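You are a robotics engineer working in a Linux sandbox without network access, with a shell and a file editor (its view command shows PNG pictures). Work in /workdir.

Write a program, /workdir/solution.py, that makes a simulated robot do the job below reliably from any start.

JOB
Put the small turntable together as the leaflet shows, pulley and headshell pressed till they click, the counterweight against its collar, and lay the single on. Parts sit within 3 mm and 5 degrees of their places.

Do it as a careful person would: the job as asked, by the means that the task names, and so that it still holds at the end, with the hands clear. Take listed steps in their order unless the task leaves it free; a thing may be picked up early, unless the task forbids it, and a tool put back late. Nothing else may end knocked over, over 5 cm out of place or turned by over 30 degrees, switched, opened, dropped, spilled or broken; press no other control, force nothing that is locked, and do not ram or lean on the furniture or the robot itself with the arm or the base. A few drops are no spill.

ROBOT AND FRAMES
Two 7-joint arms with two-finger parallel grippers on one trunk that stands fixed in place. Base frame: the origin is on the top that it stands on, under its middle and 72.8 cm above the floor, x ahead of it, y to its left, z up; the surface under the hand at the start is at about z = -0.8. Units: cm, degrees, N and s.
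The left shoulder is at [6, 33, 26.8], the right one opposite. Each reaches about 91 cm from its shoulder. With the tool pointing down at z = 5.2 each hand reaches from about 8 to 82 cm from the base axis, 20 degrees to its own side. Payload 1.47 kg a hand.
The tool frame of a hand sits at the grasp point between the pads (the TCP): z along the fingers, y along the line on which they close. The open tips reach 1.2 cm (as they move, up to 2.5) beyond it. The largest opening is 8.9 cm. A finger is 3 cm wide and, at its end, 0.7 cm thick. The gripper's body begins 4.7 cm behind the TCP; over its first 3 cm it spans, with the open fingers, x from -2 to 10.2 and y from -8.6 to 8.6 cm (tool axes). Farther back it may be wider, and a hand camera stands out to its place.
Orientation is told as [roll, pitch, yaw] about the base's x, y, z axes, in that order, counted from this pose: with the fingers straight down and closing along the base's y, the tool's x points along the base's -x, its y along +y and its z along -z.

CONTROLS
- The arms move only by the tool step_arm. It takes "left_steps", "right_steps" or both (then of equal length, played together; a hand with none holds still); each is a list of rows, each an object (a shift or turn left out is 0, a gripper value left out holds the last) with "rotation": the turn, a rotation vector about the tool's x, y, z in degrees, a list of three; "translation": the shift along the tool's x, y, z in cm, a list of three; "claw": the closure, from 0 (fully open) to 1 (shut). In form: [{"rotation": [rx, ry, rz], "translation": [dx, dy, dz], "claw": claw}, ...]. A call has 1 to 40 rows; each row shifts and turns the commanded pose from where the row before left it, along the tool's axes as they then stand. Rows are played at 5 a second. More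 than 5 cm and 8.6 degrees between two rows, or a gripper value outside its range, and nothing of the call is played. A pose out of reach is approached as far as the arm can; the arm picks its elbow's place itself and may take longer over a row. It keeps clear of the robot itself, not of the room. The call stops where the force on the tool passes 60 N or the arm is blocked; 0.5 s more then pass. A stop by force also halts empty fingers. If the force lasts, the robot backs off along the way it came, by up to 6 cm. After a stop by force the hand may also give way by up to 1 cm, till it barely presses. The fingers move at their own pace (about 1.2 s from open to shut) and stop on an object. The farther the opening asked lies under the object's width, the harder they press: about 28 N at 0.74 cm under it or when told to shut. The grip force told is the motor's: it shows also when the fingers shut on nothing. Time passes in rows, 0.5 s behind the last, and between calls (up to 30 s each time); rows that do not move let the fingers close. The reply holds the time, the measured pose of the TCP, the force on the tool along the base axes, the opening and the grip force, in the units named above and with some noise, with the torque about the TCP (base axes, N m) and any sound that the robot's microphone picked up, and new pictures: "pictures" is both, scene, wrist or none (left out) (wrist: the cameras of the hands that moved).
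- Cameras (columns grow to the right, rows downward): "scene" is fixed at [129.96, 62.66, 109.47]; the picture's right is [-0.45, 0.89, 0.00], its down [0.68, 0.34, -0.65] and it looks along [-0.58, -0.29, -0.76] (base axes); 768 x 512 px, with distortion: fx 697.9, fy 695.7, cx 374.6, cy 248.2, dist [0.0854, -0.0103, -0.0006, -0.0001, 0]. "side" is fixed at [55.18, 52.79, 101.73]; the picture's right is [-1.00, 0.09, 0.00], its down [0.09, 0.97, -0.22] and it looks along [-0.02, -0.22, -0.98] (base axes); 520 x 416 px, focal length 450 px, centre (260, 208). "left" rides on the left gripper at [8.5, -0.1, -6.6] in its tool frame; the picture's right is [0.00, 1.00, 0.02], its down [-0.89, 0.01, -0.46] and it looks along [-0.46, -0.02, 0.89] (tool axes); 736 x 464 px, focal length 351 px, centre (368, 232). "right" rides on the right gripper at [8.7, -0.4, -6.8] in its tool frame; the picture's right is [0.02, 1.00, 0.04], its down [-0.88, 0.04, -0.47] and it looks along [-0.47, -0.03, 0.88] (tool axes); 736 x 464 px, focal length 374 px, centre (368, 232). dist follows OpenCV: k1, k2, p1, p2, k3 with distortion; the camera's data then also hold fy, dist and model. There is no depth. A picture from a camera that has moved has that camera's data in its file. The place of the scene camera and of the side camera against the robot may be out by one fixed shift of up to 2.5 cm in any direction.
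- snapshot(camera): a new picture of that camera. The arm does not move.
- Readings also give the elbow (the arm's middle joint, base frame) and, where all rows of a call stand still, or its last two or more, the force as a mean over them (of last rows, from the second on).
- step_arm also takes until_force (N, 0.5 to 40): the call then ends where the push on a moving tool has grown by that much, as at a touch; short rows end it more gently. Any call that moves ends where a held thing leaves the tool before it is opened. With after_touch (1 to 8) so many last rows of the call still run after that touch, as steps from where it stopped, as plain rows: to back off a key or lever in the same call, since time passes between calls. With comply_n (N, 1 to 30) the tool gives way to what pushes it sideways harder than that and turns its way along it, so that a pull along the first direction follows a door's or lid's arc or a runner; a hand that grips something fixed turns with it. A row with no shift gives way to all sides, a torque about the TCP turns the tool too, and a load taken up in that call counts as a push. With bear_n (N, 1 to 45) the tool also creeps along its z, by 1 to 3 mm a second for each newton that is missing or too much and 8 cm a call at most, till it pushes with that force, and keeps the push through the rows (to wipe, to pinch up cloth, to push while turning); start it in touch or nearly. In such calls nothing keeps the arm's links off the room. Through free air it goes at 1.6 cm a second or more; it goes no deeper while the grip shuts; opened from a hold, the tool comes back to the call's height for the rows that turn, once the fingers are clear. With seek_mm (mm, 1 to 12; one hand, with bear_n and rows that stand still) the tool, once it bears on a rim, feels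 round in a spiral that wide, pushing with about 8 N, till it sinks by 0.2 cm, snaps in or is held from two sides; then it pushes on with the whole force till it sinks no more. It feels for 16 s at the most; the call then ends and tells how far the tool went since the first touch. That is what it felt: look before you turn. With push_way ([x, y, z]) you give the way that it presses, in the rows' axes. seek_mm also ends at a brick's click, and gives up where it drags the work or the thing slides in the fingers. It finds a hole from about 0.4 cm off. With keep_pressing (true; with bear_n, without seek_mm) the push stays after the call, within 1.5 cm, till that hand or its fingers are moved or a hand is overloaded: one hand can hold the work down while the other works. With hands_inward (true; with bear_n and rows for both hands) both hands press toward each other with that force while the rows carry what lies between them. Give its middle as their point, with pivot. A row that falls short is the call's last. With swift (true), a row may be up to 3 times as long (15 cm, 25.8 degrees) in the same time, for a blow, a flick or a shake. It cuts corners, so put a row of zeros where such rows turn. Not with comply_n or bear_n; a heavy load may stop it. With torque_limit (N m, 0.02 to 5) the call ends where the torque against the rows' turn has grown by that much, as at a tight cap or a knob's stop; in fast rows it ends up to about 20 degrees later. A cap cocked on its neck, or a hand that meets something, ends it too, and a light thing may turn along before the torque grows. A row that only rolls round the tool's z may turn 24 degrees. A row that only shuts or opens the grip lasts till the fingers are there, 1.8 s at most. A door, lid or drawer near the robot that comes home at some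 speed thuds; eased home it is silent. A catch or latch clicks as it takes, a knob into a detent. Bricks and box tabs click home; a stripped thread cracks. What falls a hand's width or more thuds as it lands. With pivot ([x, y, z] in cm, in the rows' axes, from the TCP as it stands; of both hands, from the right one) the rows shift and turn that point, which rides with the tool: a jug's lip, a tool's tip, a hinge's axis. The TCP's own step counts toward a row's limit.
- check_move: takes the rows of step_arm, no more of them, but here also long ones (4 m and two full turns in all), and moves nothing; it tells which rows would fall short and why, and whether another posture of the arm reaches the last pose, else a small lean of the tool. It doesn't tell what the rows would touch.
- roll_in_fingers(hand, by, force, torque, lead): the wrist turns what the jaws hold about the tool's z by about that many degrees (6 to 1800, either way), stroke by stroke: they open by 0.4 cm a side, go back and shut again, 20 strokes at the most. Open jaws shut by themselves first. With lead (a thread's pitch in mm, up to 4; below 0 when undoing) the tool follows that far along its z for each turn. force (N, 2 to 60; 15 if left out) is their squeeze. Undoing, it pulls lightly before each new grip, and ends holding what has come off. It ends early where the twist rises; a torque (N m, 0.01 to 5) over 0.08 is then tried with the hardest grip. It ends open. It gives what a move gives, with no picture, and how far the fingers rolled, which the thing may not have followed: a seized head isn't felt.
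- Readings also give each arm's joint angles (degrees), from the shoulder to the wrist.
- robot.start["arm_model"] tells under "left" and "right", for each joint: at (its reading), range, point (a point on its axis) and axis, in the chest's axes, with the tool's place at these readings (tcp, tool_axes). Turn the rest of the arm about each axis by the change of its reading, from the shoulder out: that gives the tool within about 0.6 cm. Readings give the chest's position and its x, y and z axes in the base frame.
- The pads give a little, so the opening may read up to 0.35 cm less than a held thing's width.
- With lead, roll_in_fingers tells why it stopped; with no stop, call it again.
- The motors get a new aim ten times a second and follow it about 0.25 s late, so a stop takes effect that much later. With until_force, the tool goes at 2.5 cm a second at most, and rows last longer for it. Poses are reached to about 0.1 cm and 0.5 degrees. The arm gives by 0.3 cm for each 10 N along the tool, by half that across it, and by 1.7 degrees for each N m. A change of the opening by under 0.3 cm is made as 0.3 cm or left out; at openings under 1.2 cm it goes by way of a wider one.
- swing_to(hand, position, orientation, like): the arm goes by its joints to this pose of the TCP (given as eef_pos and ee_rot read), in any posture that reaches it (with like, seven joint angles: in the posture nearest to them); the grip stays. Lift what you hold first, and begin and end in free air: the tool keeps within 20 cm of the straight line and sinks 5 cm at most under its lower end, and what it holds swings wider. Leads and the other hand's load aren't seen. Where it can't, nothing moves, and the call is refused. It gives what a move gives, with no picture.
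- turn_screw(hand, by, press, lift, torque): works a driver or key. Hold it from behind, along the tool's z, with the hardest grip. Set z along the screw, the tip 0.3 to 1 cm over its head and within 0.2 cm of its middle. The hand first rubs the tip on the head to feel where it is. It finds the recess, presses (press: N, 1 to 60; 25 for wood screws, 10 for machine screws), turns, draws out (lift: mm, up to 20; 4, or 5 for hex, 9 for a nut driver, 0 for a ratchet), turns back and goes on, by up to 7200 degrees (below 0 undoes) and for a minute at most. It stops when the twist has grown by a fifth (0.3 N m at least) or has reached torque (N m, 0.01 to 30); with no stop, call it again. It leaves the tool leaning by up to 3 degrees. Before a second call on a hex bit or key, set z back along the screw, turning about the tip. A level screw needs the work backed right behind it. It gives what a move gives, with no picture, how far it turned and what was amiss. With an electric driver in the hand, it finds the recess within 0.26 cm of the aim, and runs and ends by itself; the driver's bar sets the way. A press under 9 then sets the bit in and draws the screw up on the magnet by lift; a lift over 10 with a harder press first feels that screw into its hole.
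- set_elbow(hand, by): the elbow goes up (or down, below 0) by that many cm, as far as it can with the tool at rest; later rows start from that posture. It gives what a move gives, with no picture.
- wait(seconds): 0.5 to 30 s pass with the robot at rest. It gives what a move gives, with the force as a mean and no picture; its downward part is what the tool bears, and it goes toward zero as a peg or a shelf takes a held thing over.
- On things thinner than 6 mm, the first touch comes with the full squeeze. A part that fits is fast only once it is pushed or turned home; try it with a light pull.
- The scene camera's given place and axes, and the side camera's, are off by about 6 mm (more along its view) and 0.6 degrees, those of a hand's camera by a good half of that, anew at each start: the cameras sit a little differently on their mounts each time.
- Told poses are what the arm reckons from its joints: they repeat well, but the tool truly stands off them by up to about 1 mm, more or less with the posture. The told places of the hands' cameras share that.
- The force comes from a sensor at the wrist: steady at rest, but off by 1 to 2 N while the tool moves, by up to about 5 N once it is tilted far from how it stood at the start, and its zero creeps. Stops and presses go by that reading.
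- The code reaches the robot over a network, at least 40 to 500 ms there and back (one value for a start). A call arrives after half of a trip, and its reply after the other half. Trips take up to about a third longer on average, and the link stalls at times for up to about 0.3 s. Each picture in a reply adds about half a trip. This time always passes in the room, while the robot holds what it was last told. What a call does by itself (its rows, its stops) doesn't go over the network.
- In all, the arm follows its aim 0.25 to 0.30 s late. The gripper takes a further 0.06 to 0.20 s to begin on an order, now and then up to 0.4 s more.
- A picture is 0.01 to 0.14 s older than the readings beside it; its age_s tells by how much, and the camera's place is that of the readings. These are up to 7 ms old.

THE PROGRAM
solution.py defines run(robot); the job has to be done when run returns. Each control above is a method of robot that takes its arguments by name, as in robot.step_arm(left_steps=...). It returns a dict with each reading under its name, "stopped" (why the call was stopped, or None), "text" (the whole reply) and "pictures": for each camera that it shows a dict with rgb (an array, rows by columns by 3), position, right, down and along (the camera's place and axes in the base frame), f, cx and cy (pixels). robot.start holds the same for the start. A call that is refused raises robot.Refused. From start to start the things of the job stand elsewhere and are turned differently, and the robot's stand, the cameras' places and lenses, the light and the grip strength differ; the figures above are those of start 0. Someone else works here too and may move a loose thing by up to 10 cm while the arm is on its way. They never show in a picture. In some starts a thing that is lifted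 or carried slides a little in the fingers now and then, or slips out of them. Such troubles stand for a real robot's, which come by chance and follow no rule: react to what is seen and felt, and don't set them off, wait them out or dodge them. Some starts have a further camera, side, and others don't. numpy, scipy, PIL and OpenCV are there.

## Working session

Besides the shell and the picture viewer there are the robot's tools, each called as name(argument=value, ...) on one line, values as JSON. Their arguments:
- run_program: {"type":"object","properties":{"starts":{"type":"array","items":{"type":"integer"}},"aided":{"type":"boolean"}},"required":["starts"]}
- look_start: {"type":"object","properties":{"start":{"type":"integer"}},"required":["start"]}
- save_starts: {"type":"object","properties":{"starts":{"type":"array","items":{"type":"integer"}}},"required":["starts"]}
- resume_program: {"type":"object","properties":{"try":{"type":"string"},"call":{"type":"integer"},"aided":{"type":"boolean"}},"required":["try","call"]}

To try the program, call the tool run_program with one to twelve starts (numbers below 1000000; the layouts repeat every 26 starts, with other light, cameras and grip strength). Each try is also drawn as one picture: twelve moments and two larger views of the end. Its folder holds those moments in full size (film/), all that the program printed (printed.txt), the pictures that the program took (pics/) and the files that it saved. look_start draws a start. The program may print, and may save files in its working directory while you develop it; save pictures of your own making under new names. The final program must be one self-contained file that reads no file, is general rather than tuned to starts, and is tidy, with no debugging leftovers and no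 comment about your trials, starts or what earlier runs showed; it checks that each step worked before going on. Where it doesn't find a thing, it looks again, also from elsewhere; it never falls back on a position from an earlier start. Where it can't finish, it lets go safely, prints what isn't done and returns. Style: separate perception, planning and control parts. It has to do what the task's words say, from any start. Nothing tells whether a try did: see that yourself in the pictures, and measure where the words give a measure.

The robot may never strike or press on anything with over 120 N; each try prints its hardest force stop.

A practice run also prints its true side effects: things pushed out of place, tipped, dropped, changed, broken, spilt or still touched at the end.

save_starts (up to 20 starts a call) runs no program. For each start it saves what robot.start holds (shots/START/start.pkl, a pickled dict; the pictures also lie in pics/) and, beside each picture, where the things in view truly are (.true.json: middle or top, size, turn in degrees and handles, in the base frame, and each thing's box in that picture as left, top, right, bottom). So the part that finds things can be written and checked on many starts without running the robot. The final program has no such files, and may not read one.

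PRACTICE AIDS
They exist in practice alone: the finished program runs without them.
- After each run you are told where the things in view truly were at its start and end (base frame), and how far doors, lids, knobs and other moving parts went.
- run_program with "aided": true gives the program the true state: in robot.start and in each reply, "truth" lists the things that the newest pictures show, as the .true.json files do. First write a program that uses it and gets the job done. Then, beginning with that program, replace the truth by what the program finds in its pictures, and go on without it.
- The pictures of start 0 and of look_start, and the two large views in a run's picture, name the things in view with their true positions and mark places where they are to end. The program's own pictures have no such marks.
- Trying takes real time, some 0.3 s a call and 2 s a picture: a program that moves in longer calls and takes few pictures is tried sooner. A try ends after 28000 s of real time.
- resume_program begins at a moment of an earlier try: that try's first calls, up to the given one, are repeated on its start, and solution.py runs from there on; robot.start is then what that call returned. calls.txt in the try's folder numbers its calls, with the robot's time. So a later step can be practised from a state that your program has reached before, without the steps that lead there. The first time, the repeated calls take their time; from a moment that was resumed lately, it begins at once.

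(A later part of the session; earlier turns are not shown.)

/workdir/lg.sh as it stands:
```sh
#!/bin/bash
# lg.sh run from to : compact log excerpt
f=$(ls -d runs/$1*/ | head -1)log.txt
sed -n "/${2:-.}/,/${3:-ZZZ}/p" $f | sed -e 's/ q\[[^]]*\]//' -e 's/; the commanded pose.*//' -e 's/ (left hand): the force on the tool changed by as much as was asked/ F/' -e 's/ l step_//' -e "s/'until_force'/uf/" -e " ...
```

```bash
cd /workdir && cat src/45_grasps.py src/42_views.py; ls runs | tail -5
```

```text
@dataclass(eq=False)
class Grasp:
    """The tool's pose in a part's frame, the part's width there and how awkward it is."""

    tool: np.ndarray
    width: float
    cost: float = 0.0
    play: float = 1.2

    def dearer(self, cost, **changes):
        return replace(self, cost=self.cost + cost, **changes)

    @property
    def opening(self):
        return self.width + self.play

    def path(self, part):
        """The tool's poses from a few cm off to the grip."""
        return [part.frame @ self.tool @ shift(-back * Z) for back in (3, 1.2, 0)]

    def lifted(self, tool):
        """Where the tool goes from the grip to raise the part clear."""
        return shift(4 * Z) @ tool


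@dataclass(eq=False)
class Scoop(Grasp):
    """A grasp of a disc's rim: the lower finger slips under it at a slant and tips the disc up."""

    slant: float = 35.0
    tipping: np.ndarray = None

    def path(self, part):
        entry = turn(Y, self.slant, -part.extent * X) @ shift((self.play / 2 - 0.2) * Z)
        entry, tipped = (part.frame @ frame @ self.tool for frame in (entry, self.tipping))
        return [entry @ shift(-4 * Z), entry, between(entry, tipped, 0.5), tipped]

    def lifted(self, tool):
        """The disc is brought level as it rises."""
        up, pads = (tool @ inverse(self.tool))[:3, 2], carry(tool, tip_reach(self.width) * Z)
        return shift((2 + angle_between(up, Z) / 4) * Z) @ aligning(up, Z, pads) @ tool


def pinch(point, camera_side, lean, width, floor, aside=None):
    """A grasp round a point from above whose lowest finger corner comes down to floor."""
    tilt = np.radians(lean)
    aside = np.clip(lean / 30, -0.8, 0.8) if aside is None else aside
    depth = (point[2] - floor - 1.5 * abs(np.sin(tilt)) + aside * np.sin(tilt)) / np.cos(tilt)
    depth = min(depth, 2.0)
    tool = tool_pose(point, camera_side, lean) @ shift((-aside, 0, depth - tip_reach(width)))
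    return Grasp(tool, width, (lean / 30) ** 2 + 4 * max(0.45 - depth, 0))


def with_narrow(grasps):
    """The grasps, and the same with the fingers barely open, for tight places."""
    return [*grasps, *(grasp.dearer(2.5, play=0.6) for grasp in grasps)]


def round_grasps(width, middle, floor, leans=(0, -12, -22, -32, 15)):
    """Grasps across a round part at a height, also with the part near either edge of the pads."""
    return with_narrow([*(pinch(middle * Z, 0, lean, width, floor) for lean in leans),
                        *(pinch(middle * Z, 0, 0, width, floor, aside).dearer(3)
                          for aside in (-0.8, 0.8))])


def hub_grasps():
    """Grasps across its disc or, failing that, its spindle."""
    leans = (0, -12, -22, -32, -45, 15, 30, 45)
    return [*round_grasps(5.2, HUB_HEIGHT / 2, -0.7, leans),
            *(pinch(3.0 * Z, 0, lean, 0.7, HUB_HEIGHT + 0.25).dearer(5) for lean in leans)]


def tone_arm_grasps():
    """Grasps across its pivot, preferably with the camera over the tube."""
    return [pinch(1.9 * Z, side, lean, 2.2, 0.4).dearer(cost)
            for side, cost in ((0, 0), (180, 3)) for lean in (0, -10, -20, -30, 15)]


def counterweight_grasps():
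    """Grasps across its round side with the face that leads, -z, at the fingers' edge."""
    grasps = [(pinch(ORIGIN, 0, lean, 2.4, floor, 0.45 + lean / 20), cost)
              for floor, cost in ((-0.53, 2), (-0.95, 0)) for lean in (0, -15, -30, 15)]
    return with_narrow([grasp.dearer(cost, tool=turn(Y, 90) @ grasp.tool) for grasp, cost in grasps])


def headshell_grasps():
    """Grasps across its plate, just clear of its finger lift; best with the camera over the socket."""
    grasps = []
    for (side, cost), lean in product(((180, 0), (0, 2)), (0, -15, -30, -42, 15)):
        grasp = pinch(1.2 * X + 0.2 * Z, side, lean, 1.6, -1.0, 0)
        lift = min(carry(inverse(grasp.tool), FINGER_LIFT)[:, 0], key=abs)
        grasps.append(grasp.dearer(cost, tool=grasp.tool @ shift((lift - 1.85 * np.sign(lift)) * X)))
    return with_narrow(grasps)


def rim_grasps(radius, thickness, bite):
    """The fingers over and under the rim of a disc that lies on a stand or leans on something."""

    def play(slant):
        """What keeps the upper fingertip clear of the disc."""
        return (0.4 + thickness + bite * np.sin(slant)) / np.cos(slant) - thickness + 0.2

    grip = np.array([bite - radius - tip_reach(thickness), 0, thickness / 2])
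    ways = ((0, 34, 15, STAND_RADIUS), (5, 42, 20, STAND_RADIUS), (9, 52, 24, STAND_RADIUS),
            (4, 22, 7, radius), (4, 8, 0, 0))
    return [Scoop(pose(np.column_stack([up * Y, up * Z, X]), grip), thickness, cost,
                  play(np.radians(slant)), slant, turn(Y, tipping, hinge * X))
            for up in (1, -1) for cost, slant, tipping, hinge in ways]


@dataclass(eq=False)
class Fitting:
    """How one part goes on: onto what, where there, which way (own axes) and how far.

    Tilt is how it stands in its seat when it is let go, and slack how far the fingers then open.
    A part that clicks home has a button: where shut fingertips stand to press it.
    """

    name: str
    carrier: str
    seat: np.ndarray
    way: np.ndarray
    travel: float
    grasps: list
    spin_step: int = 15
    reversible: bool = False
    button: tuple = ()
    snug: bool = False
    tilt: np.ndarray = field(default_factory=pose)
    slack: float = 1.0

    @property
    def is_disc(self):
        return isinstance(self.grasps[0], Scoop)

    @property
    def goes_down(self):
        return self.seat[2, :3] @ self.way < -0.5

    @property
    def spins(self):
        return [turn(Z, angle) for angle in range(0, 360, self.spin_step)]

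    def seated(self, scene):
        return model(self.name, scene[self.carrier].frame @ self.seat)

    def direction(self, scene):
        return self.seated(scene).frame[:3, :3] @ self.way

    def shortfall(self, scene, part):
        """How far the part has still to go into its seat, and how far it lies beside the way."""
        offset, way = self.seated(scene).position - part.position, self.direction(scene)
        return offset @ way, np.linalg.norm(np.cross(offset, way))

    def tool_at(self, scene, spin, held, gap):
        """The tool's pose when the part, held at a pose in the tool, is a gap short of its seat."""
        return self.seated(scene).frame @ spin @ shift(-gap * self.way) @ self.tilt @ inverse(held)


FITTINGS = (
    Fitting("pulley", "plinth", shift(MOTOR), -Z, 1.0, round_grasps(1.4, 0.7, 0.25),
            button=(0, 0, 1.4)),
    Fitting("idler", "plinth", shift(IDLER_POST), -Z, 1.1, round_grasps(3.0, 0.5, 0.13)),
    Fitting("hub", "plinth", shift(BEARING), -Z, SHAFT_LENGTH, hub_grasps()),
    Fitting("platter", "hub", shift(HUB_HEIGHT * Z), -Z, SPINDLE_TOP - HUB_HEIGHT,
            rim_grasps(7.5, PLATTER_HEIGHT, 2.35), spin_step=5),
    Fitting("tone arm", "plinth", shift(ARM_POST) @ turn(Z, -90), -Z, 1.9,
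            tone_arm_grasps(), spin_step=360),
    Fitting("counterweight", "tone arm", shift(TUBE + (COLLAR_FACE - 0.8) * X) @ turn(Y, -90), -Z,
            COLLAR_FACE - STUB_END, counterweight_grasps(), reversible=True),
    Fitting("headshell", "tone arm", shift(TUBE + TUBE_END * X), -X, PLUG_END - TUBE_END,
            headshell_grasps(), spin_step=360, button=(HEADSHELL_NOSE + 1.5, 0, -0.5)),
    Fitting("adaptor", "hub", shift((HUB_HEIGHT + PLATTER_HEIGHT) * Z), -Z, 1.1,
            round_grasps(3.7, 0.7, 0.2)),
    Fitting("single", "adaptor", pose(), -Z, 1.2, rim_grasps(8.75, 0.18, 2.0), spin_step=5,
            tilt=turn(Y, 4.6, 7.5 * X), slack=0.5, snug=True),
)


def cheapest(options, further_cost):
    """The best option of (cost, option) pairs, or None, and its cost with the further one added."""
    best, best_cost = None, np.inf
    for cost, option in sorted(options, key=lambda pair: pair[0]):
        if cost > best_cost - 0.1:
            break
        cost += further_cost(option)
        if cost < best_cost:
            best, best_cost = option, cost
    return best, best_cost


def aimed(camera, tool, target, distance, raised=8):
    """The tool shifted till its camera sees the target, some degrees over the picture's middle."""
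    return shift(target - carry(tool @ camera @ turn(X, raised), distance * Z)) @ tool


def pose_cost(chain, obstacles, poses, opening):
    """How awkward it is for the hand to pass through the poses."""
    crowding = obstacles.crowding(hand_skin(opening), poses)
    joints = chain.posture(poses[0]) if crowding < np.inf else None
    if joints is None:
        return np.inf
    return crowding + chain.trace(poses, joints) + (joints[6] / 200) ** 2


def plan_viewpoint(chain, camera, obstacles, target, distance, side, lean):
    """A tool pose that looks at the target, as near to the wished side and lean as is easy."""
    outward = np.cross(target - chain.shoulder, Z)
    options = [((swing / 45) ** 2 + (tilt / 30) ** 2,
                aimed(camera, turn(outward, tilt) @ tool_pose(ORIGIN, side + swing, lean),
                      target, distance))
               for swing, tilt in product(range(-180, 180, 30), range(-30, 61, 15))]
    return cheapest(options, lambda tool: 3 * pose_cost(chain, obstacles, [tool], MAX_OPENING))[0]


def plan_close_look(chain, camera, obstacles, riders, tool, part):
    """A pose, turned like the tool, from which the camera looks past the fingers at the part."""

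    def effort(goal):
        joints = chain.posture(goal)
        if joints is None or obstacles.gaps(carry(goal, riders), 2).min() < 2:
            return np.inf
        return chain.strain(joints)

    distance = 15 + min(part.extent, 6)
    options = [(farther / 5 + (19 - raised) / 10,
                aimed(camera, tool, part.middle, distance + farther, raised))
               for farther, raised in product((0, 3, 6, 10), (19, 10, 0))]
    options += [(4 + height / 5, shift(height * Z) @ tool) for height in (5, 8, 12)]
    return cheapest(options, effort)[0]


def plan_lookout(chain, camera, joints, obstacles, eye, target):
    """A tool pose whose camera watches the target from a point, at any roll."""
    facing = shift(eye) @ aligning(Z, target - eye)

    def effort(tool):
        cost = pose_cost(chain, obstacles, [tool], MAX_OPENING)
        return cost if cost == np.inf else cost + np.abs(chain.posture(tool) - joints).sum() / 200

    return cheapest([(0, facing @ turn(Z, roll) @ turn(X, -8) @ inverse(camera))
                     for roll in range(0, 360, 15)], effort)[0]


023_start27
024_start28
025_start28
026_start28
027_start52
```

```bash
cd /workdir && W=190 ./lg.sh 027 | awk '/-- push_home headshell/{f=1} f{print; n++} n>75{exit}'
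```

```text
-- push_home headshell @231
  #232 414.9 3  p[70.03,13.61,10.89] r[0.3,0.0,-87.5] F[-0.1,-0.3,-0.3] w1.57 
  #233 415.9 1  p[70.03,13.61,10.89] r[0.3,0.0,-87.5] F[0.3,-0.4,-0.2] w1.57 
to_go: 1.09 
  ~ headshell [70.8, 12.8, 9.2] -> [70.7, 13.8, 9.2] 3.0 90
  #234 419.6 15 {uf: 4} p[69.92,14.62,10.9] r[0.1,0.0,-87.2] F[1.1,-4.0,-0.3] w1.57 
to_go: 0.08 
  #235 420.5 1  p[69.92,14.63,10.91] r[0.1,0.0,-87.2] F[0.5,-4.3,-0.4] w1.57 
  #236 421.4 1  p[69.91,14.64,10.94] r[0.1,-0.1,-87.3] F[0.4,-5.8,-0.4] w1.57 
  #237 437.5 r step_ 1  p[50.7,-6.07,36.18] r[39.6,35.3,-28.7] F[0.3,0.5,-0.2] w0.0 
  #238 440.7 r step_ 12  p[56.54,7.53,18.41] r[0.3,15.2,-89.3] F[0.2,0.5,-0.1] w0.0 
  #239 442.0 r step_ 3  p[56.52,7.5,18.37] r[0.3,15.1,-89.3] F[0.1,0.3,0.0] w0.0 
  #240 449.4 r step_ 34 {uf: 4} p[56.55,10.6,6.82] r[0.3,15.1,-89.3] F[-0.1,0.0,0.3] w0.0 stopped in row 34 (right hand): the force on the tool changed by as much as was asked
  #241 450.5 r step_ 1  p[56.57,10.6,6.82] r[0.3,15.2,-89.3] F[-2.2,-1.7,4.4] w0.0 
  #242 451.4 r step_ 1  p[56.57,10.59,6.82] r[0.4,15.3,-89.3] F[-1.9,-1.5,6.4] w0.0 
  #243 452.3 r step_ 1  p[56.57,10.59,6.81] r[0.4,15.3,-89.3] F[-4.2,-3.5,10.9] w0.0 
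  #244 453.2 r step_ 1  p[56.56,10.59,6.81] r[0.7,15.5,-89.3] F[-2.6,-2.3,13.1] w0.0 
  #245 454.1 r step_ 1  p[56.56,10.58,6.81] r[0.8,15.7,-89.2] F[-2.9,-2.3,16.5] w0.0 
  #246 455.0 r step_ 1  p[56.55,10.57,6.81] r[1.1,15.9,-89.2] F[-1.6,-1.3,19.3] w0.0 
  #247 455.9 r step_ 1  p[56.55,10.57,6.81] r[1.1,16.0,-89.1] F[-3.2,-1.6,22.0] w0.0 
  #248 456.8 r step_ 1  p[56.54,10.56,6.81] r[1.3,16.1,-89.1] F[-3.4,-3.1,25.7] w0.0 
  #249 457.7 r step_ 1  p[56.54,10.55,6.81] r[1.5,16.4,-89.1] F[-2.4,-0.9,28.0] w0.0 
  #250 458.6 r step_ 1  p[56.54,10.55,6.81] r[1.5,16.4,-89.0] F[-4.5,-3.0,32.4] w0.0 
  #251 459.5 r step_ 1  p[56.54,10.56,6.8] r[1.8,16.7,-89.0] F[-3.6,-2.1,35.3] w0.0 
to_go: 0.06 
  #252 460.4 1  p[69.91,14.69,10.93] r[0.2,-0.1,-87.2] F[0.3,-1.0,-0.9] w1.57 
  #253 461.3 1  p[69.93,14.71,10.96] r[0.2,-0.2,-87.3] F[0.0,-3.1,-0.4] w1.57 
  #254 462.2 1  p[69.91,14.72,10.94] r[0.2,-0.3,-87.3] F[1.0,-4.3,-0.4] w1.57 
  #255 463.1 1  p[69.92,14.72,10.94] r[0.2,-0.3,-87.3] F[0.4,-4.6,-0.2] w1.57 
  #256 464.0 1  p[69.91,14.73,10.95] r[0.2,-0.4,-87.4] F[1.0,-5.4,-0.5] w1.57 
  #257 464.9 1  p[69.9,14.75,10.98] r[0.2,-0.5,-87.5] F[1.3,-7.2,-0.3] w1.57 
  #258 465.8 1  p[69.9,14.75,10.99] r[0.2,-0.5,-87.5] F[1.1,-6.8,-0.4] w1.57 
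  #259 466.7 1  p[69.92,14.76,11.01] r[0.2,-0.5,-87.5] F[0.2,-7.3,-0.2] w1.57 
  #260 467.6 1  p[69.91,14.77,11.03] r[0.2,-0.6,-87.5] F[0.8,-8.0,-0.3] w1.57 
  #261 468.5 1  p[69.91,14.78,11.01] r[0.2,-0.7,-87.6] F[1.2,-9.3,0.0] w1.57 
  #262 469.4 1  p[69.91,14.78,11.01] r[0.3,-0.7,-87.6] F[1.1,-9.3,-0.1] w1.57 
  #263 470.3 1  p[69.9,14.8,11.07] r[0.2,-0.8,-87.7] F[0.9,-10.5,-0.1] w1.57 
  #264 471.2 1  p[69.9,14.8,11.08] r[0.2,-0.8,-87.7] F[0.8,-10.7,-0.2] w1.57 
  #265 472.1 1  p[69.9,14.82,11.08] r[0.2,-0.9,-87.8] F[0.8,-11.8,0.2] w1.57 
  #266 473.0 1  p[69.88,14.82,11.06] r[0.2,-0.9,-87.8] F[0.9,-11.9,0.2] w1.57 
  #267 473.9 1  p[69.86,14.84,11.1] r[0.2,-1.0,-87.9] F[0.8,-13.4,0.1] w1.57 
  #268 474.8 1  p[69.85,14.85,11.15] r[0.2,-1.0,-87.9] F[0.8,-13.2,0.3] w1.57 
  #269 475.7 1  p[69.83,14.87,11.21] r[0.3,-1.0,-88.0] F[1.3,-14.1,0.6] w1.57 
  #270 476.6 1  p[69.86,14.97,11.23] r[0.2,-1.2,-87.9] F[0.5,-13.9,0.2] w1.57 heard: snap
  #271 478.5 6  p[69.86,14.89,11.19] r[-0.1,-0.9,-87.7] F[0.9,2.1,-1.6] w1.57 
  #272 481.8 r step_ 13  p[56.68,7.63,18.23] r[0.2,15.1,-89.9] F[0.2,0.3,-0.3] w0.0 
  #273 483.1 r step_ 12  p[56.65,7.59,22.78] r[0.2,15.1,-89.9] F[0.0,0.4,-0.1] w0.0 right hand out of reach, approached as far as the arm can: row 3 (row 3: the arm would meet the other arm;
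!! headshell: the arm fell short
==== -- attempt 1 headshell @273
  #274 485.8 l wait 0 {'seconds': 2} p[69.87,14.88,11.18] r[-0.2,-0.8,-87.7] F[0.8,2.0,-1.0] w1.57 
wide_fit: 0.71 plinth [59.92 20.5   5.09] tilt 0.6 yaw 3.5 ERR [-0.28  0.    0.09] (tilt 0 yaw 3.0) 
sits: False  
-- push_home headshell @275
  #276 487.8 3  p[69.87,14.88,11.18] r[-0.2,-0.8,-87.7] F[0.9,1.9,-0.9] w1.57 
to_go: -0.02 
  #277 489.1 3 {uf: 4} p[69.86,14.88,11.2] r[-0.2,-0.9,-87.7] F[0.4,1.7,-1.4] w1.57 
to_go: -0.02 
  #278 490.0 1  p[69.83,14.89,11.22] r[-0.1,-1.0,-87.8] F[1.9,1.4,-0.8] w1.57 
  #279 490.9 1  p[69.84,14.89,11.23] r[-0.2,-1.0,-87.8] F[0.5,0.7,-0.5] w1.57 
  #280 491.8 1  p[69.81,14.92,11.25] r[0.0,-1.4,-87.9] F[2.1,-1.2,-0.3] w1.57 
  #281 492.8 1  p[69.82,14.94,11.25] r[-0.1,-1.4,-87.8] F[1.1,-3.0,-0.2] w1.57 
  #282 515.5 r step_ 1  p[56.64,7.6,22.76] r[0.2,15.1,-89.9] F[-0.2,0.3,-0.2] w0.0 
  #283 516.4 r step_ 2  p[56.66,7.59,22.87] r[0.2,15.1,-89.9] F[0.2,0.0,0.0] w0.0 right hand out of reach, approached as far as the arm can: row 1 (row 1: the arm would meet the other arm; s
  #284 518.1 3  p[69.83,14.92,11.21] r[-0.1,-1.0,-87.8] F[1.6,1.6,-0.6] w1.57 
  #285 519.1 r step_ 2  p[56.67,7.61,22.94] r[0.2,15.1,-89.9] F[0.2,0.2,0.1] w0.0 right hand out of reach, approached as far as the arm can: row 1 (row 1: the arm would meet the other arm; s
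!! headshell: there is no way on
==== -- attempt 2 headshell @285
  #286 522.4 l wait 0 {'seconds': 2} p[69.83,14.91,11.21] r[-0.1,-1.0,-87.8] F[1.1,2.1,-0.9] w1.57 
-- put_back headshell @287
  ~ headshell [70.6, 14.0, 9.6] -> [71.0, 14.1, 9.5] 4.0 89
  #288 523.8 1  p[69.76,14.85,11.2] r[-0.4,-1.5,-87.6] F[-0.5,2.5,-0.9] w2.56 
  ~ headshell [71.0, 14.1, 9.5] -> [70.9, 14.0, 9.2] 3.0 90
  #289 525.9 7  p[69.81,14.7,15.33] r[-0.2,-1.7,-87.7] F[0.1,-0.5,0.0] w2.56 
  #290 528.5 9  p[71.01,18.3,28.41] r[12.4,-1.9,-141.3] F[0.1,-0.4,-0.2] w2.56 
  #291 530.4 1  p[71.03,18.29,28.46] r[12.4,-1.9,-141.3] F[0.0,-0.7,-0.2] w8.87 
  #293 533.6 8  p[69.82,10.89,29.05] r[-4.4,10.5,178.4] F[0.2,-0.8,-0.5] w8.87 
```

```bash
cd /workdir && cat src/00_head.py src/10_solids.py src/12_models.py
```

```text
"""Assembles the small turntable in the order of its leaflet and lays the single on.

Lengths are in cm, angles in degrees, forces in N; poses are 4 x 4 matrices in the base frame.
The file has five parts: geometry, models, perception, planning and control.
"""

from contextlib import contextmanager, nullcontext, suppress
from copy import copy
from dataclasses import dataclass, field, replace
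from functools import lru_cache
from itertools import combinations, product

import cv2
import numpy as np
from scipy.optimize import least_squares
from scipy.spatial.distance import cdist
from scipy.spatial.transform import Rotation

# ======================================================================================
# Geometry
# ======================================================================================

X, Y, Z = np.eye(3)


def unit(v):
    v = np.asarray(v, float)
    return v / np.maximum(np.linalg.norm(v, axis=-1, keepdims=True), 1e-12)


def pose(rotation=None, position=(0, 0, 0)):
    result = np.eye(4)
    if rotation is not None:
        result[:3, :3] = rotation
    result[:3, 3] = position
    return result


def shift(vector):
    return pose(None, vector)


def rotation_of(vector):
    """Rotation matrix of a rotation vector in degrees."""
    return cv2.Rodrigues(np.radians(np.asarray(vector, float)))[0]


def vector_of(rotation):
    """Rotation vector in degrees of a rotation matrix or pose."""
    return Rotation.from_matrix(rotation[:3, :3]).as_rotvec(degrees=True)


def turn(axis, angle, about=(0, 0, 0)):
    rotation = rotation_of(unit(axis) * angle)
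    return pose(rotation, about - rotation @ about)


def inverse(frame):
    return pose(frame[:3, :3].T, -frame[:3, :3].T @ frame[:3, 3])


def carry(frame, points):
    """Points given in a frame, expressed in that frame's parent."""
    return np.asarray(points, float) @ frame[:3, :3].T + frame[:3, 3]


def heading(vector):
    return np.degrees(np.arctan2(vector[1], vector[0]))


def toward(angle):
    return np.array([np.cos(np.radians(angle)), np.sin(np.radians(angle)), 0.0])


def wrapped(angle):
    return (angle + 180) % 360 - 180


def angle_between(a, b):
    return np.degrees(np.arccos(np.clip(unit(a) @ unit(b), -1, 1)))


def aligning(a, b, about=(0, 0, 0)):
    """The shortest turn that takes direction a to direction b."""
    axis = np.cross(a, b)
    if np.linalg.norm(axis) < 1e-9:
        axis = np.cross(a, Y if abs(unit(a)[1]) < 0.9 else X)
    return turn(axis, angle_between(a, b), about)


def between(start, end, share):
    """The pose at a share of the straight way from start to end."""
    rotation = rotation_of(share * vector_of(end @ inverse(start))) @ start[:3, :3]
    return pose(rotation, start[:3, 3] + share * (end[:3, 3] - start[:3, 3]))


def separation(a, b):
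    """Distance and angle between two poses."""
    return np.linalg.norm(a[:3, 3] - b[:3, 3]), np.linalg.norm(vector_of(inverse(a) @ b))


# ======================================================================================
# Models: the parts, their holders and the hand, made of blocks and rods
# ======================================================================================


class Solid:
    """A convex piece of a body. Its rim points each lie between two faces."""

    CREASE_WEIGHT = 0.25

    def __init__(self, frame, half, paint, bevel, traced):
        self.frame, self.unframe = frame, inverse(frame)
        self.half, self.paint, self.bevel, self.traced = np.array(half), paint, bevel, traced
        self.reach = np.linalg.norm(self.half)
        self.rim = self.face_a = self.face_b = None

    def moved(self, frame):
        twin = copy(self)
        twin.frame, twin.unframe = frame @ self.frame, self.unframe @ inverse(frame)
        return twin

    def outline(self, eye):
        """Edge points seen from the eye, their outward normals and their weights."""
        sight = eye - self.rim
        sees_a = (sight * self.face_a).sum(1) > self.bevel
        sees_b = (sight * self.face_b).sum(1) > self.bevel
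        seen = sees_a | sees_b
        crease = (sees_a & sees_b)[seen, None]
        face_a, face_b = self.face_a[seen], self.face_b[seen]
        normals = unit(np.cross(np.cross(face_a, face_b), sight[seen]))
        corner = unit(face_a + face_b)
        normals *= np.sign((normals * np.where(crease, face_a, corner)).sum(1))[:, None]
        points = self.rim[seen] + self.bevel * np.where(crease, corner, normals)
        return points, normals, np.where(crease[:, 0], self.CREASE_WEIGHT, 1.0)

    @staticmethod
    def _slab(start, rays, half):
        rays = np.where(np.abs(rays) < 1e-9, 1e-9, rays)
        a, b = (-half - start) / rays, (half - start) / rays
        return np.minimum(a, b), np.maximum(a, b)

    @staticmethod
    def _spread(half_length):
        count = int(np.clip(half_length / 0.07, 2, 12 + 2 * half_length))
        return (2 * (np.arange(count) + 0.5) / count - 1) * half_length


class Block(Solid):
    def __init__(self, low, high, paint, bevel=0.0, traced=True, frame=None):
        low, high = np.minimum(low, high), np.maximum(low, high)
        frame = (np.eye(4) if frame is None else frame) @ shift((low + high) / 2)
        super().__init__(frame, (high - low) / 2, paint, bevel, traced)
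        core, axes, rows = self.half - bevel, np.eye(3), []
        for along, sign_a, sign_b in product(range(3), (-1, 1), (-1, 1)):
            a, b = sign_a * axes[along - 2], sign_b * axes[along - 1]
            rows += [((a + b) * core + s * axes[along], a, b) for s in self._spread(core[along])]
        self.rim, self.face_a, self.face_b = np.array(rows).transpose(1, 0, 2)

    def entry(self, eye, rays):
        """How far along each ray the solid begins (infinite for a miss)."""
        near, far = self._slab(eye, rays, self.half)
        near, far = near.max(1), far.min(1)
        return np.where((near < far) & (near > 0), near, np.inf)

    def distance(self, points):
        over = np.abs(points) - self.half
        return np.linalg.norm(np.maximum(over, 0), axis=1) + np.minimum(over.max(1), 0)


class Rod(Solid):
    def __init__(self, base, axis, span, radius, paint, bevel=0.04, traced=True):
        frame = shift(base + np.mean(span) * axis) @ aligning(Z, axis)
        super().__init__(frame, (radius, radius, (span[1] - span[0]) / 2), paint, bevel, traced)
        self.radius = radius
        angles = self._spread(np.pi * radius) / radius
        if radius > 0.5:
            angles = np.r_[angles, angles + np.pi / len(angles)]
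        out = np.tile(np.c_[np.cos(angles), np.sin(angles), 0 * angles], (2, 1))
        cap = np.repeat([Z, -Z], len(angles), axis=0)
        self.rim, self.face_a, self.face_b = (out + cap) * (self.half - bevel), out, cap

    def outline(self, eye):
        points, normals, weights = super().outline(eye)
        away = np.hypot(*eye[:2])
        if away <= self.radius or self.half[2] < 0.1:
            return points, normals, weights
        spread = np.degrees(np.arccos(self.radius / away))
        heights = self._spread(self.half[2] - self.bevel)
        sides = np.repeat([toward(heading(eye) + s * spread) for s in (-1, 1)], len(heights), 0)
        flanks = sides * self.radius + np.outer(np.tile(heights, 2), Z)
        return np.r_[points, flanks], np.r_[normals, sides], np.r_[weights, np.ones(len(sides))]

    def entry(self, eye, rays):
        near, far = self._slab(eye[2], rays[:, 2], self.half[2])
        a = np.maximum((rays[:, :2] ** 2).sum(1), 1e-12)
        b = rays[:, :2] @ eye[:2]
        square = b * b - a * (eye[:2] @ eye[:2] - self.radius ** 2)
        root = np.sqrt(np.maximum(square, 0))
        near, far = np.maximum(near, (-b - root) / a), np.minimum(far, (-b + root) / a)
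        return np.where((square > 0) & (near < far) & (near > 0), near, np.inf)

    def distance(self, points):
        over = np.c_[np.hypot(points[:, 0], points[:, 1]), np.abs(points[:, 2])] - self.half[1:]
        return np.linalg.norm(np.maximum(over, 0), axis=1) + np.minimum(over.max(1), 0)


class Spot(Rod):
    """A round mark on a face: a label or the mouth of a hole."""

    def __init__(self, centre, normal, radius, paint):
        super().__init__(np.array(centre, float), normal, (0, 0.002 / radius), radius, paint, 0)

    def outline(self, eye):
        front = (self.face_b[:, 2] > 0) & (unit(eye)[2] > 0.2)
        points, out = self.rim[front], self.face_a[front]
        normals = unit(np.cross(np.cross(Z, out), eye - points))
        return points, normals, np.ones(len(points))


@dataclass
class Body:
    """A rigid thing at a pose. While it is held, grip is the frame between the pads."""

    name: str
    solids: tuple
    frame: np.ndarray = field(default_factory=pose)
    grip: np.ndarray = None

    @property
    def position(self):
        return self.frame[:3, 3]

    @property
    def up(self):
        return self.frame[:3, 2]

    @property
    def middle(self):
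        """The centre of its main solid."""
        return carry(self.frame, self.solids[0].frame[:3, 3])

    @property
    def pivot(self):
        """The frame in which it shifts and turns when it is fitted."""
        return shift(self.middle) if self.grip is None else self.grip

    @property
    def extent(self):
        """Half the length of its longest solid."""
        return max(solid.half.max() for solid in self.solids)

    @property
    def is_round(self):
        """Whether it looks the same however it is spun about its z."""
        return all(isinstance(solid, Rod) and np.abs(solid.frame[:2, 2:]).max() < 1e-6
                   for solid in self.solids)

    def at(self, frame):
        return Body(self.name, self.solids, frame, self.grip)

    def distance(self, points):
        local = carry(inverse(self.frame), points)
        return np.min([s.distance(carry(s.unframe, local)) for s in self.solids], axis=0)


def apart_from(body, bodies):
    return [other for other in bodies if other.name != body.name]


def joined(bodies):
    """The bodies as one, with the first one's name and frame."""
    base = inverse(bodies[0].frame)
    solids = tuple(solid.moved(base @ body.frame) for body in bodies for solid in body.solids)
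    return Body(bodies[0].name, solids, bodies[0].frame)


@lru_cache(maxsize=None)
def skin(solids):
    """Points spread over the surface of solids."""
    patches = []
    for solid in solids:
        spacing = np.clip(solid.reach / 5, 0.4, 1.3)
        counts = np.ceil(2 * solid.half / spacing).astype(int) + 1
        grid = np.array(list(product(*(np.linspace(-1, 1, n) for n in counts))))
        grid = grid[np.abs(grid).max(1) == 1]
        if isinstance(solid, Rod):
            grid[:, :2] = unit(grid[:, :2]) * np.abs(grid[:, :2]).max(1, keepdims=True)
        patches.append(carry(solid.frame, grid * solid.half))
    return np.concatenate(patches)


ORIGIN = np.zeros(3)

# Seats in the plinth's frame, whose origin lies under its middle.
DECK = 4.2
BEARING = np.array([-3.5, 0.0, 5.6])
IDLER_POST = np.array([-6.91, -2.39, 5.9])
MOTOR = np.array([-8.77, -3.69, 5.6])
ARM_POST = np.array([9.5, 6.2, 6.8])
ARM_REST = np.array([9.5, -2.8, 0.0])

# The tone arm's frame: origin under its pivot, x along the tube toward the headshell.
TUBE = np.array([0.0, 0.0, 2.4])
COLLAR_FACE, STUB_END, TUBE_END, PLUG_END = -1.6, -4.0, 11.2, 12.0

# The hub's frame has its origin under its disc; the headshell's lies in its socket's mouth.
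HUB_HEIGHT, SHAFT_LENGTH, SPINDLE_TOP = 1.6, 1.5, 3.7
PLATTER_HEIGHT = 1.0
HEADSHELL_FOOT, HEADSHELL_NOSE = -1.25, 4.16
FINGER_LIFT = np.array([(3.0, 0.75, 0.22), (3.0, 1.5, 0.38), (3.0, 2.1, 0.8)])

# Holders in the board's frame, whose origin lies in the middle of its top.
BOARD_HALF, BOARD_HEIGHT = np.array([39.0, 15.0]), 0.9
PLATTER_STAND = np.array([-24.2, -3.8, 2.2])
SINGLE_STAND = np.array([25.8, -3.8, 2.5])
ARM_STAND = np.array([-36.2, -2.9, 2.6])
HUB_STAND = np.array([20.45, 11.2, 1.6])
CRADLE = np.array([-10.9, 11.2, 0.0])
STAND_RADIUS = 3.0


def post(top, radius, paint, foot=DECK, **options):
    return Rod(top, Z, (foot - top[2], 0), radius, paint, **options)


SOLIDS = {
    "plinth": (
        Block((-13, -9.5, 4.1), (13, 9.5, DECK), "cream"),
        Block((-13.5, -10, 0), (13.5, 10, 4.1), "wood", traced=False),
        post(BEARING, 0.9, "brass"),
        Spot(BEARING, Z, 0.43, "hole"),
        post(IDLER_POST, 0.6, "steel"),
        Rod(IDLER_POST, Z, (-0.2, 1.1), 0.25, "steel", 0.12),
        post(MOTOR, 1.0, "black"),
        Rod(MOTOR, Z, (-0.2, 1.0), 0.2, "steel", 0.1),
        post(ARM_POST, 1.4, "black", DECK - 0.15, bevel=0.15),
        Rod(ARM_POST, Z, (-0.2, 1.9), 0.4, "steel", 0.15),
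        Block(ARM_REST + (-0.5, -0.5, DECK), ARM_REST + (0.5, 0.5, 8.2), "black"),
        Block(ARM_REST + (-0.9, -0.5, 8.0), ARM_REST + (0.9, 0.5, 9.8), "black", traced=False),
    ),
    "pulley": (
        Rod(ORIGIN, Z, (0, 1.4), 0.7, "brass", 0.1),
        Spot(ORIGIN, -Z, 0.25, "hole"),
    ),
    "idler": (
        Rod(ORIGIN, Z, (0, 1.0), 1.5, "black", 0.08),
        Spot(Z, Z, 0.8, "white"),
        Spot(Z, Z, 0.26, "hole"),
    ),
    "hub": (
        Rod(ORIGIN, Z, (0, HUB_HEIGHT), 2.6, "steel", 0.08),
        Rod(ORIGIN, Z, (1.3, SPINDLE_TOP), 0.35, "steel", 0.2),
        Rod(ORIGIN, Z, (-SHAFT_LENGTH, 0.2), 0.4, "steel", 0.1),
    ),
    "platter": (
        Rod(ORIGIN, Z, (0, PLATTER_HEIGHT), 7.5, "teal", 0.08),
        Spot(PLATTER_HEIGHT * Z, Z, 0.38, "hole"),
    ),
    "tone arm": (
        Rod(ORIGIN, Z, (0, 3.0), 1.1, "black", 0.1),
        Rod(TUBE, X, (0, TUBE_END), 0.4, "steel"),
        Rod(TUBE, X, (TUBE_END - 0.2, PLUG_END), 0.25, "brass", 0.1),
        Rod(TUBE, X, (COLLAR_FACE, 0), 0.6, "black"),
        Rod(TUBE, X, (STUB_END, 0), 0.35, "steel", 0.1),
    ),
    "counterweight": (
        Rod(ORIGIN, Z, (-0.8, 0.8), 1.2, "brass", 0.08),
        Spot(0.8 * Z, Z, 0.39, "hole"),
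        Spot(-0.8 * Z, -Z, 0.39, "hole"),
    ),
    "headshell": (
        Block((1.0, -0.79, 0.07), (HEADSHELL_NOSE, 0.79, 0.33), "black"),
        Rod(ORIGIN, X, (0, 1.2), 0.55, "black"),
        Block((1.68, -0.7, HEADSHELL_FOOT), (3.88, 0.7, 0.07), "yellow", 0.05),
        *(Rod(a, unit(b - a), (0, 0.77), 0.11, "steel") for a, b in zip(FINGER_LIFT, FINGER_LIFT[1:])),
    ),
    "adaptor": (
        Rod(ORIGIN, Z, (0, 1.4), 1.85, "steel", 0.08),
        Spot(1.4 * Z, Z, 0.39, "hole"),
    ),
    "single": (
        Rod(ORIGIN, Z, (0, 0.18), 8.75, "black"),
        Spot(0.18 * Z, Z, 4.33, "orange"),
        Spot(0.18 * Z, Z, 1.9, "hole"),
    ),
    "board": (
        Block((*-BOARD_HALF + 0.4, -0.05), (*BOARD_HALF - 0.4, 0), "red"),
        Block((*-BOARD_HALF, -BOARD_HEIGHT), (*BOARD_HALF, -0.06), "wood", traced=False),
        post(PLATTER_STAND, STAND_RADIUS, "wood", 0, traced=False),
        Rod(PLATTER_STAND, Z, (0, 0.8), 0.3, "wood", traced=False),
        post(SINGLE_STAND, STAND_RADIUS, "wood", 0, traced=False),
        Rod(SINGLE_STAND, Z, (0, 0.6), 1.8, "wood"),
        post(ARM_STAND, 1.4, "wood", 0),
        Rod(ARM_STAND, Z, (0, 1.9), 0.4, "wood", traced=False),
        Block(ARM_STAND + (-0.9, 8.3, -2.6), ARM_STAND + (0.9, 9.3, 3.0), "wood", traced=False),
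        post(HUB_STAND, 1.3, "wood", 0),
        Block(CRADLE + (-1.5, -1.1, 0), CRADLE + (-1.1, 1.1, 0.55), "wood"),
        Block(CRADLE + (1.1, -1.1, 0), CRADLE + (1.5, 1.1, 0.55), "wood"),
    ),
    "table": (Block((-52, -19, -5), (52, 28, -BOARD_HEIGHT), "wood", traced=False),),
    "pillar": (Rod(ORIGIN, Z, (-1, 34), 6.5, "white", traced=False),),
    "mast": (Rod(ORIGIN, Z, (-1, 100), 4.0, "black", traced=False),),
    "anything": (Block((-40, -16, 0), (40, 22, 11), "white", traced=False),),
    "leaflet": (Block((-45, -12, 0), (40, 0, 30), "white", traced=False,
                      frame=shift((0, -17, -BOARD_HEIGHT)) @ turn(X, 24)),
                Block((-45, -45, 0), (40, -29, 26), "white", traced=False)),
}


def model(name, frame):
    return Body(name, SOLIDS[name], frame)


class Scene:
    """What is known of the things: their poses, and which parts are on the plinth."""

    def __init__(self):
        self.bodies, self.last_seen, self.assembled = {}, {}, ["plinth"]

    def __getitem__(self, name):
        return self.bodies[name]

    def __contains__(self, name):
        return name in self.bodies

    def put(self, *bodies):
        for body in bodies:
            self.bodies[body.name], self.last_seen[body.name] = body, body.middle
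            if body.name == "board":
                self.put(model("table", body.frame))

    def forget(self, name):
        self.bodies.pop(name, None)

    def others(self, *names):
        return [body for name, body in self.bodies.items() if name not in names]

    def assembly(self):
        return joined([self[name] for name in self.assembled])

    def move_assembly(self, frame):
        change = frame @ inverse(self["plinth"].frame)
        self.put(*(self[name].at(change @ self[name].frame) for name in self.assembled))


MAX_OPENING = 8.89


def tip_reach(opening):
    """How far the fingertips stand beyond the TCP; they swing on 5.5 cm links."""
    return np.sqrt(5.5 ** 2 - (opening / 2 - 0.9) ** 2) - 3.0


@lru_cache(maxsize=None)
def hand_solids(opening):
    """The fingers (first six), then the knuckles, housing, camera and wrist, in the tool frame."""
    pad, tip = opening / 2, tip_reach(opening)
    knuckle = np.interp(opening, (0, 2.2, 5.3, MAX_OPENING), (5.1, 6.15, 7.5, 8.6))
    knuckle_z = np.interp(opening, (0, 2.2, 5.3, MAX_OPENING), (-4.0, -4.3, -5.1, -6.5))
    pieces = [((-1.5, pad, tip - 3.9), (1.5, pad + 0.65, tip)),
              ((-1.0, pad + 0.6, tip - 3.9), (1.0, pad + 1.35, tip - 1.15)),
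              ((-1.7, pad + 0.3, -5.0), (1.7, pad + 1.8, tip - 3.9)),
              ((-1.5, pad + 1.5, -6.0), (1.5, pad + 3.0, tip - 5.4)),
              ((-1.0, 3.0, -8.0), (1.0, knuckle, knuckle_z))]
    boxes = [(np.multiply(low, (1, side, 1)), np.multiply(high, (1, side, 1)))
             for low, high in pieces for side in (-1, 1)]
    boxes += [((-2.4, -5.15, -15), (3.9, 5.15, -4.7)), ((-5.8, -2.2, -15), (-2.0, 2.2, -7.8)),
              ((6.8, -2.6, -10.5), (12.0, 2.6, -5.6)), ((3.5, -1.0, -13), (8.0, 1.0, -9.0)),
              ((-4.0, -4.0, -30), (4.0, 4.0, -15))]
    return tuple(Block(low, high, "black", traced=False) for low, high in boxes)
```

```bash
cd /workdir && cat dev/hook.py dev/p1.py; wc dev/dbg.py
```

```text
# ---- dev hooks: log what the program decides
import traceback
SPY=None;STATES=[]
def centre_of(b):
    c={'hub':1.1*Z,'tone arm':(4,0,1.5),'headshell':(2.1,.7,-.17),'plinth':4.9*Z}.get(b.name)
    return b.middle if c is None else carry(b.frame,c)
def vs(b):
    t=[v for k,v in SPY.truth.items() if NAMES.get(k)==b.name]
    s='%s %s tilt %.1f yaw %.1f'%(b.name,centre_of(b),angle_between(b.up,Z),heading(b.frame[:3,0]))
    return s+(' ERR %s (tilt %s yaw %s)'%(centre_of(b)-t[0]['centre'],t[0].get('tilt'),t[0].get('yaw')) if t else '')
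def hook(owner,name,after=None,before=None):
    f=globals()[name] if owner is None else getattr(owner,name)
    def g(*a,**k):
        if before: log(before(*a,**k))
        t=time.time();r=f(*a,**k)
        if after: log(name+':',after(r,*a,**k),'(%.0fs)'%(time.time()-t) if time.time()-t>3 and owner is None else '')
        return r
    if owner is None: globals()[name]=g
    else: setattr(owner,name,g)
def keep(s,tag):
    STATES.append((SPY.n,tag,s.name,[(b.name,b.frame) for b in s.scene.others()],list(s.scene.assembled),s.arm.held and (s.arm.held.name,s.arm.held.frame),s.arm.aim,s.arm.tool,s.arm.mount.correction,s.arm.mount.deck,s.bench.lookout.mount.correction,s.bench.lookout.tool))
    return '-- %s %s @%d'%(tag,s.name,SPY.n)
hook(Step,'attempt',before=lambda s,n:'==== '+keep(s,'attempt %d'%n))
for m in ('take','turn_over','offer','push_home','let_go','put_back','press_on'): hook(Step,m,before=lambda s,*a,m=m:keep(s,m))
hook(Step,'track_part',lambda r,*a:vs(r))
hook(Step,'measure_load',lambda r,s,*a:'%s | held %s %s'%(vs(s.arm.load()),s.arm.held.middle,s.arm.held.up),lambda s,*a:keep(s,'measure')+' held %s'%s.arm.held.middle)
hook(Step,'to_go',lambda r,*a:'%.2f'%r)
hook(Step,'sits',lambda r,s:'%s %s'%(r,np.round(s.fitting.shortfall(s.scene,s.scene[s.name]),2) if s.name in s.scene else ''))
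_bf,_wf=best_fit,wide_fit
hook(None,'best_fit',lambda r,*a:'%.2f %s'%(r[1],vs(r[0])))
def wide_fit(*a):
    global best_fit
    h,best_fit=best_fit,_bf
    try: return _wf(*a)
    finally: best_fit=h
hook(None,'wide_fit',lambda r,*a:'%.2f %s'%(r[1],vs(r[0])))
hook(Job,'inspect',before=lambda j,v:'==== '+keep(j.steps[-1],'inspect'))
import builtins
def print(*a,**k):
    builtins.print(*a,**k)
    if not k: log('!!',*a)
hook(None,'find_plinth',lambda r,*a:r and vs(r))
hook(None,'find_small_part',lambda r,n,*a:n+' '+str(r and vs(r)))
hook(None,'find_disc',lambda r,n,*a:n+' '+str(r and vs(r)))
hook(None,'plan_picking',lambda r,c,o,s,f:r and 'grasp %d side %.0f cost %.1f'%(f.grasps.index(r[1]) if r[1] in f.grasps else -1,heading((r[0].frame@r[1].tool)[:3,0]),grasp_cost(c,o,*r)))
_run=run
def run(robot):
    global SPY
    SPY=Spy(robot)
    try: _run(SPY)
    except Exception: log(traceback.format_exc());print(traceback.format_exc()[-500:])
    finally: dump_views(STATES)
exec(open('/workdir/dev/off.py').read())
for s in list(range(13))[int(sys.argv[1])::2]:
    d,B=load(s);S=Scene();S.put(*B.values());L=Chain(d,'left');R=Chain(d,'right');o=[];t=time.time()
    class RR: start=d
    ra,la=Arm(RR,'right'),Arm(RR,'left');bd=S['board'].frame;LK=plan_lookout(R,ra.camera,ra.joints,Obstacles([model('leaflet',bd)]),*carry(bd,[(-14,-30,45),(0,-3,6)]))
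    for f in FITTINGS:
        obs=Obstacles([Body('h',hand_solids(8.9),LK@shift(2*Z)),model('mast',pose()),model('pillar',shift((6,33,0))),*S.others(f.name),model('leaflet',S['board'].frame)])
        p=plan_picking(L,obs,S,f)
        if p is None: o.append(f.name[:3]+' NONE');g=f.grasps[0]
        else: g=p[1];o.append('%s g%d %.1f'%(f.name[:3],f.grasps.index(g),grasp_cost(L,obs,*p)))
        sp,c=plan_placing(L,obs,S,f,inverse(g.tool),g.width);o[-1]+='/%.1f'%c
        if not f.is_disc:
            T=f.tool_at(S,sp,inverse(g.tool),0);CL=plan_close_look(L,la.camera,obs,hand_skin(2),T,f.seated(S));o[-1]+=' NONE' if CL is None else ' d%.0f'%np.linalg.norm((CL@la.camera)[:3,3]-f.seated(S).middle)
        if not f.goes_down and len(sys.argv)>2:
            T=f.tool_at(S,sp,inverse(g.tool),0);t1=time.time();LL=L.links(L.posture(T))
            ob=Obstacles([*S.others(f.name),model('leaflet',S['board'].frame),Body('h',hand_solids(2.),T)])
            G=plan_steadying(R,ob,S['plinth'],LL)
            if G is None: o[-1]+=' [no hold]'
            else: q=R.posture(G);o[-1]+=' [%s l%.0f %.0f %.0f %.0fs]'%(carry(inverse(S['plinth'].frame)@G,2.4*Z)[:2].round(),angle_between(G[:3,2],-Z),ob.gaps(R.links(q),20).min(),cdist(R.links(q),LL).min(),time.time()-t1)
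        S.put(f.seated(S));S.assembled.append(f.name)
    print(s,'%.0fs'%(time.time()-t),' | '.join(o),flush=True)
  42  166 2859 dev/dbg.py
```

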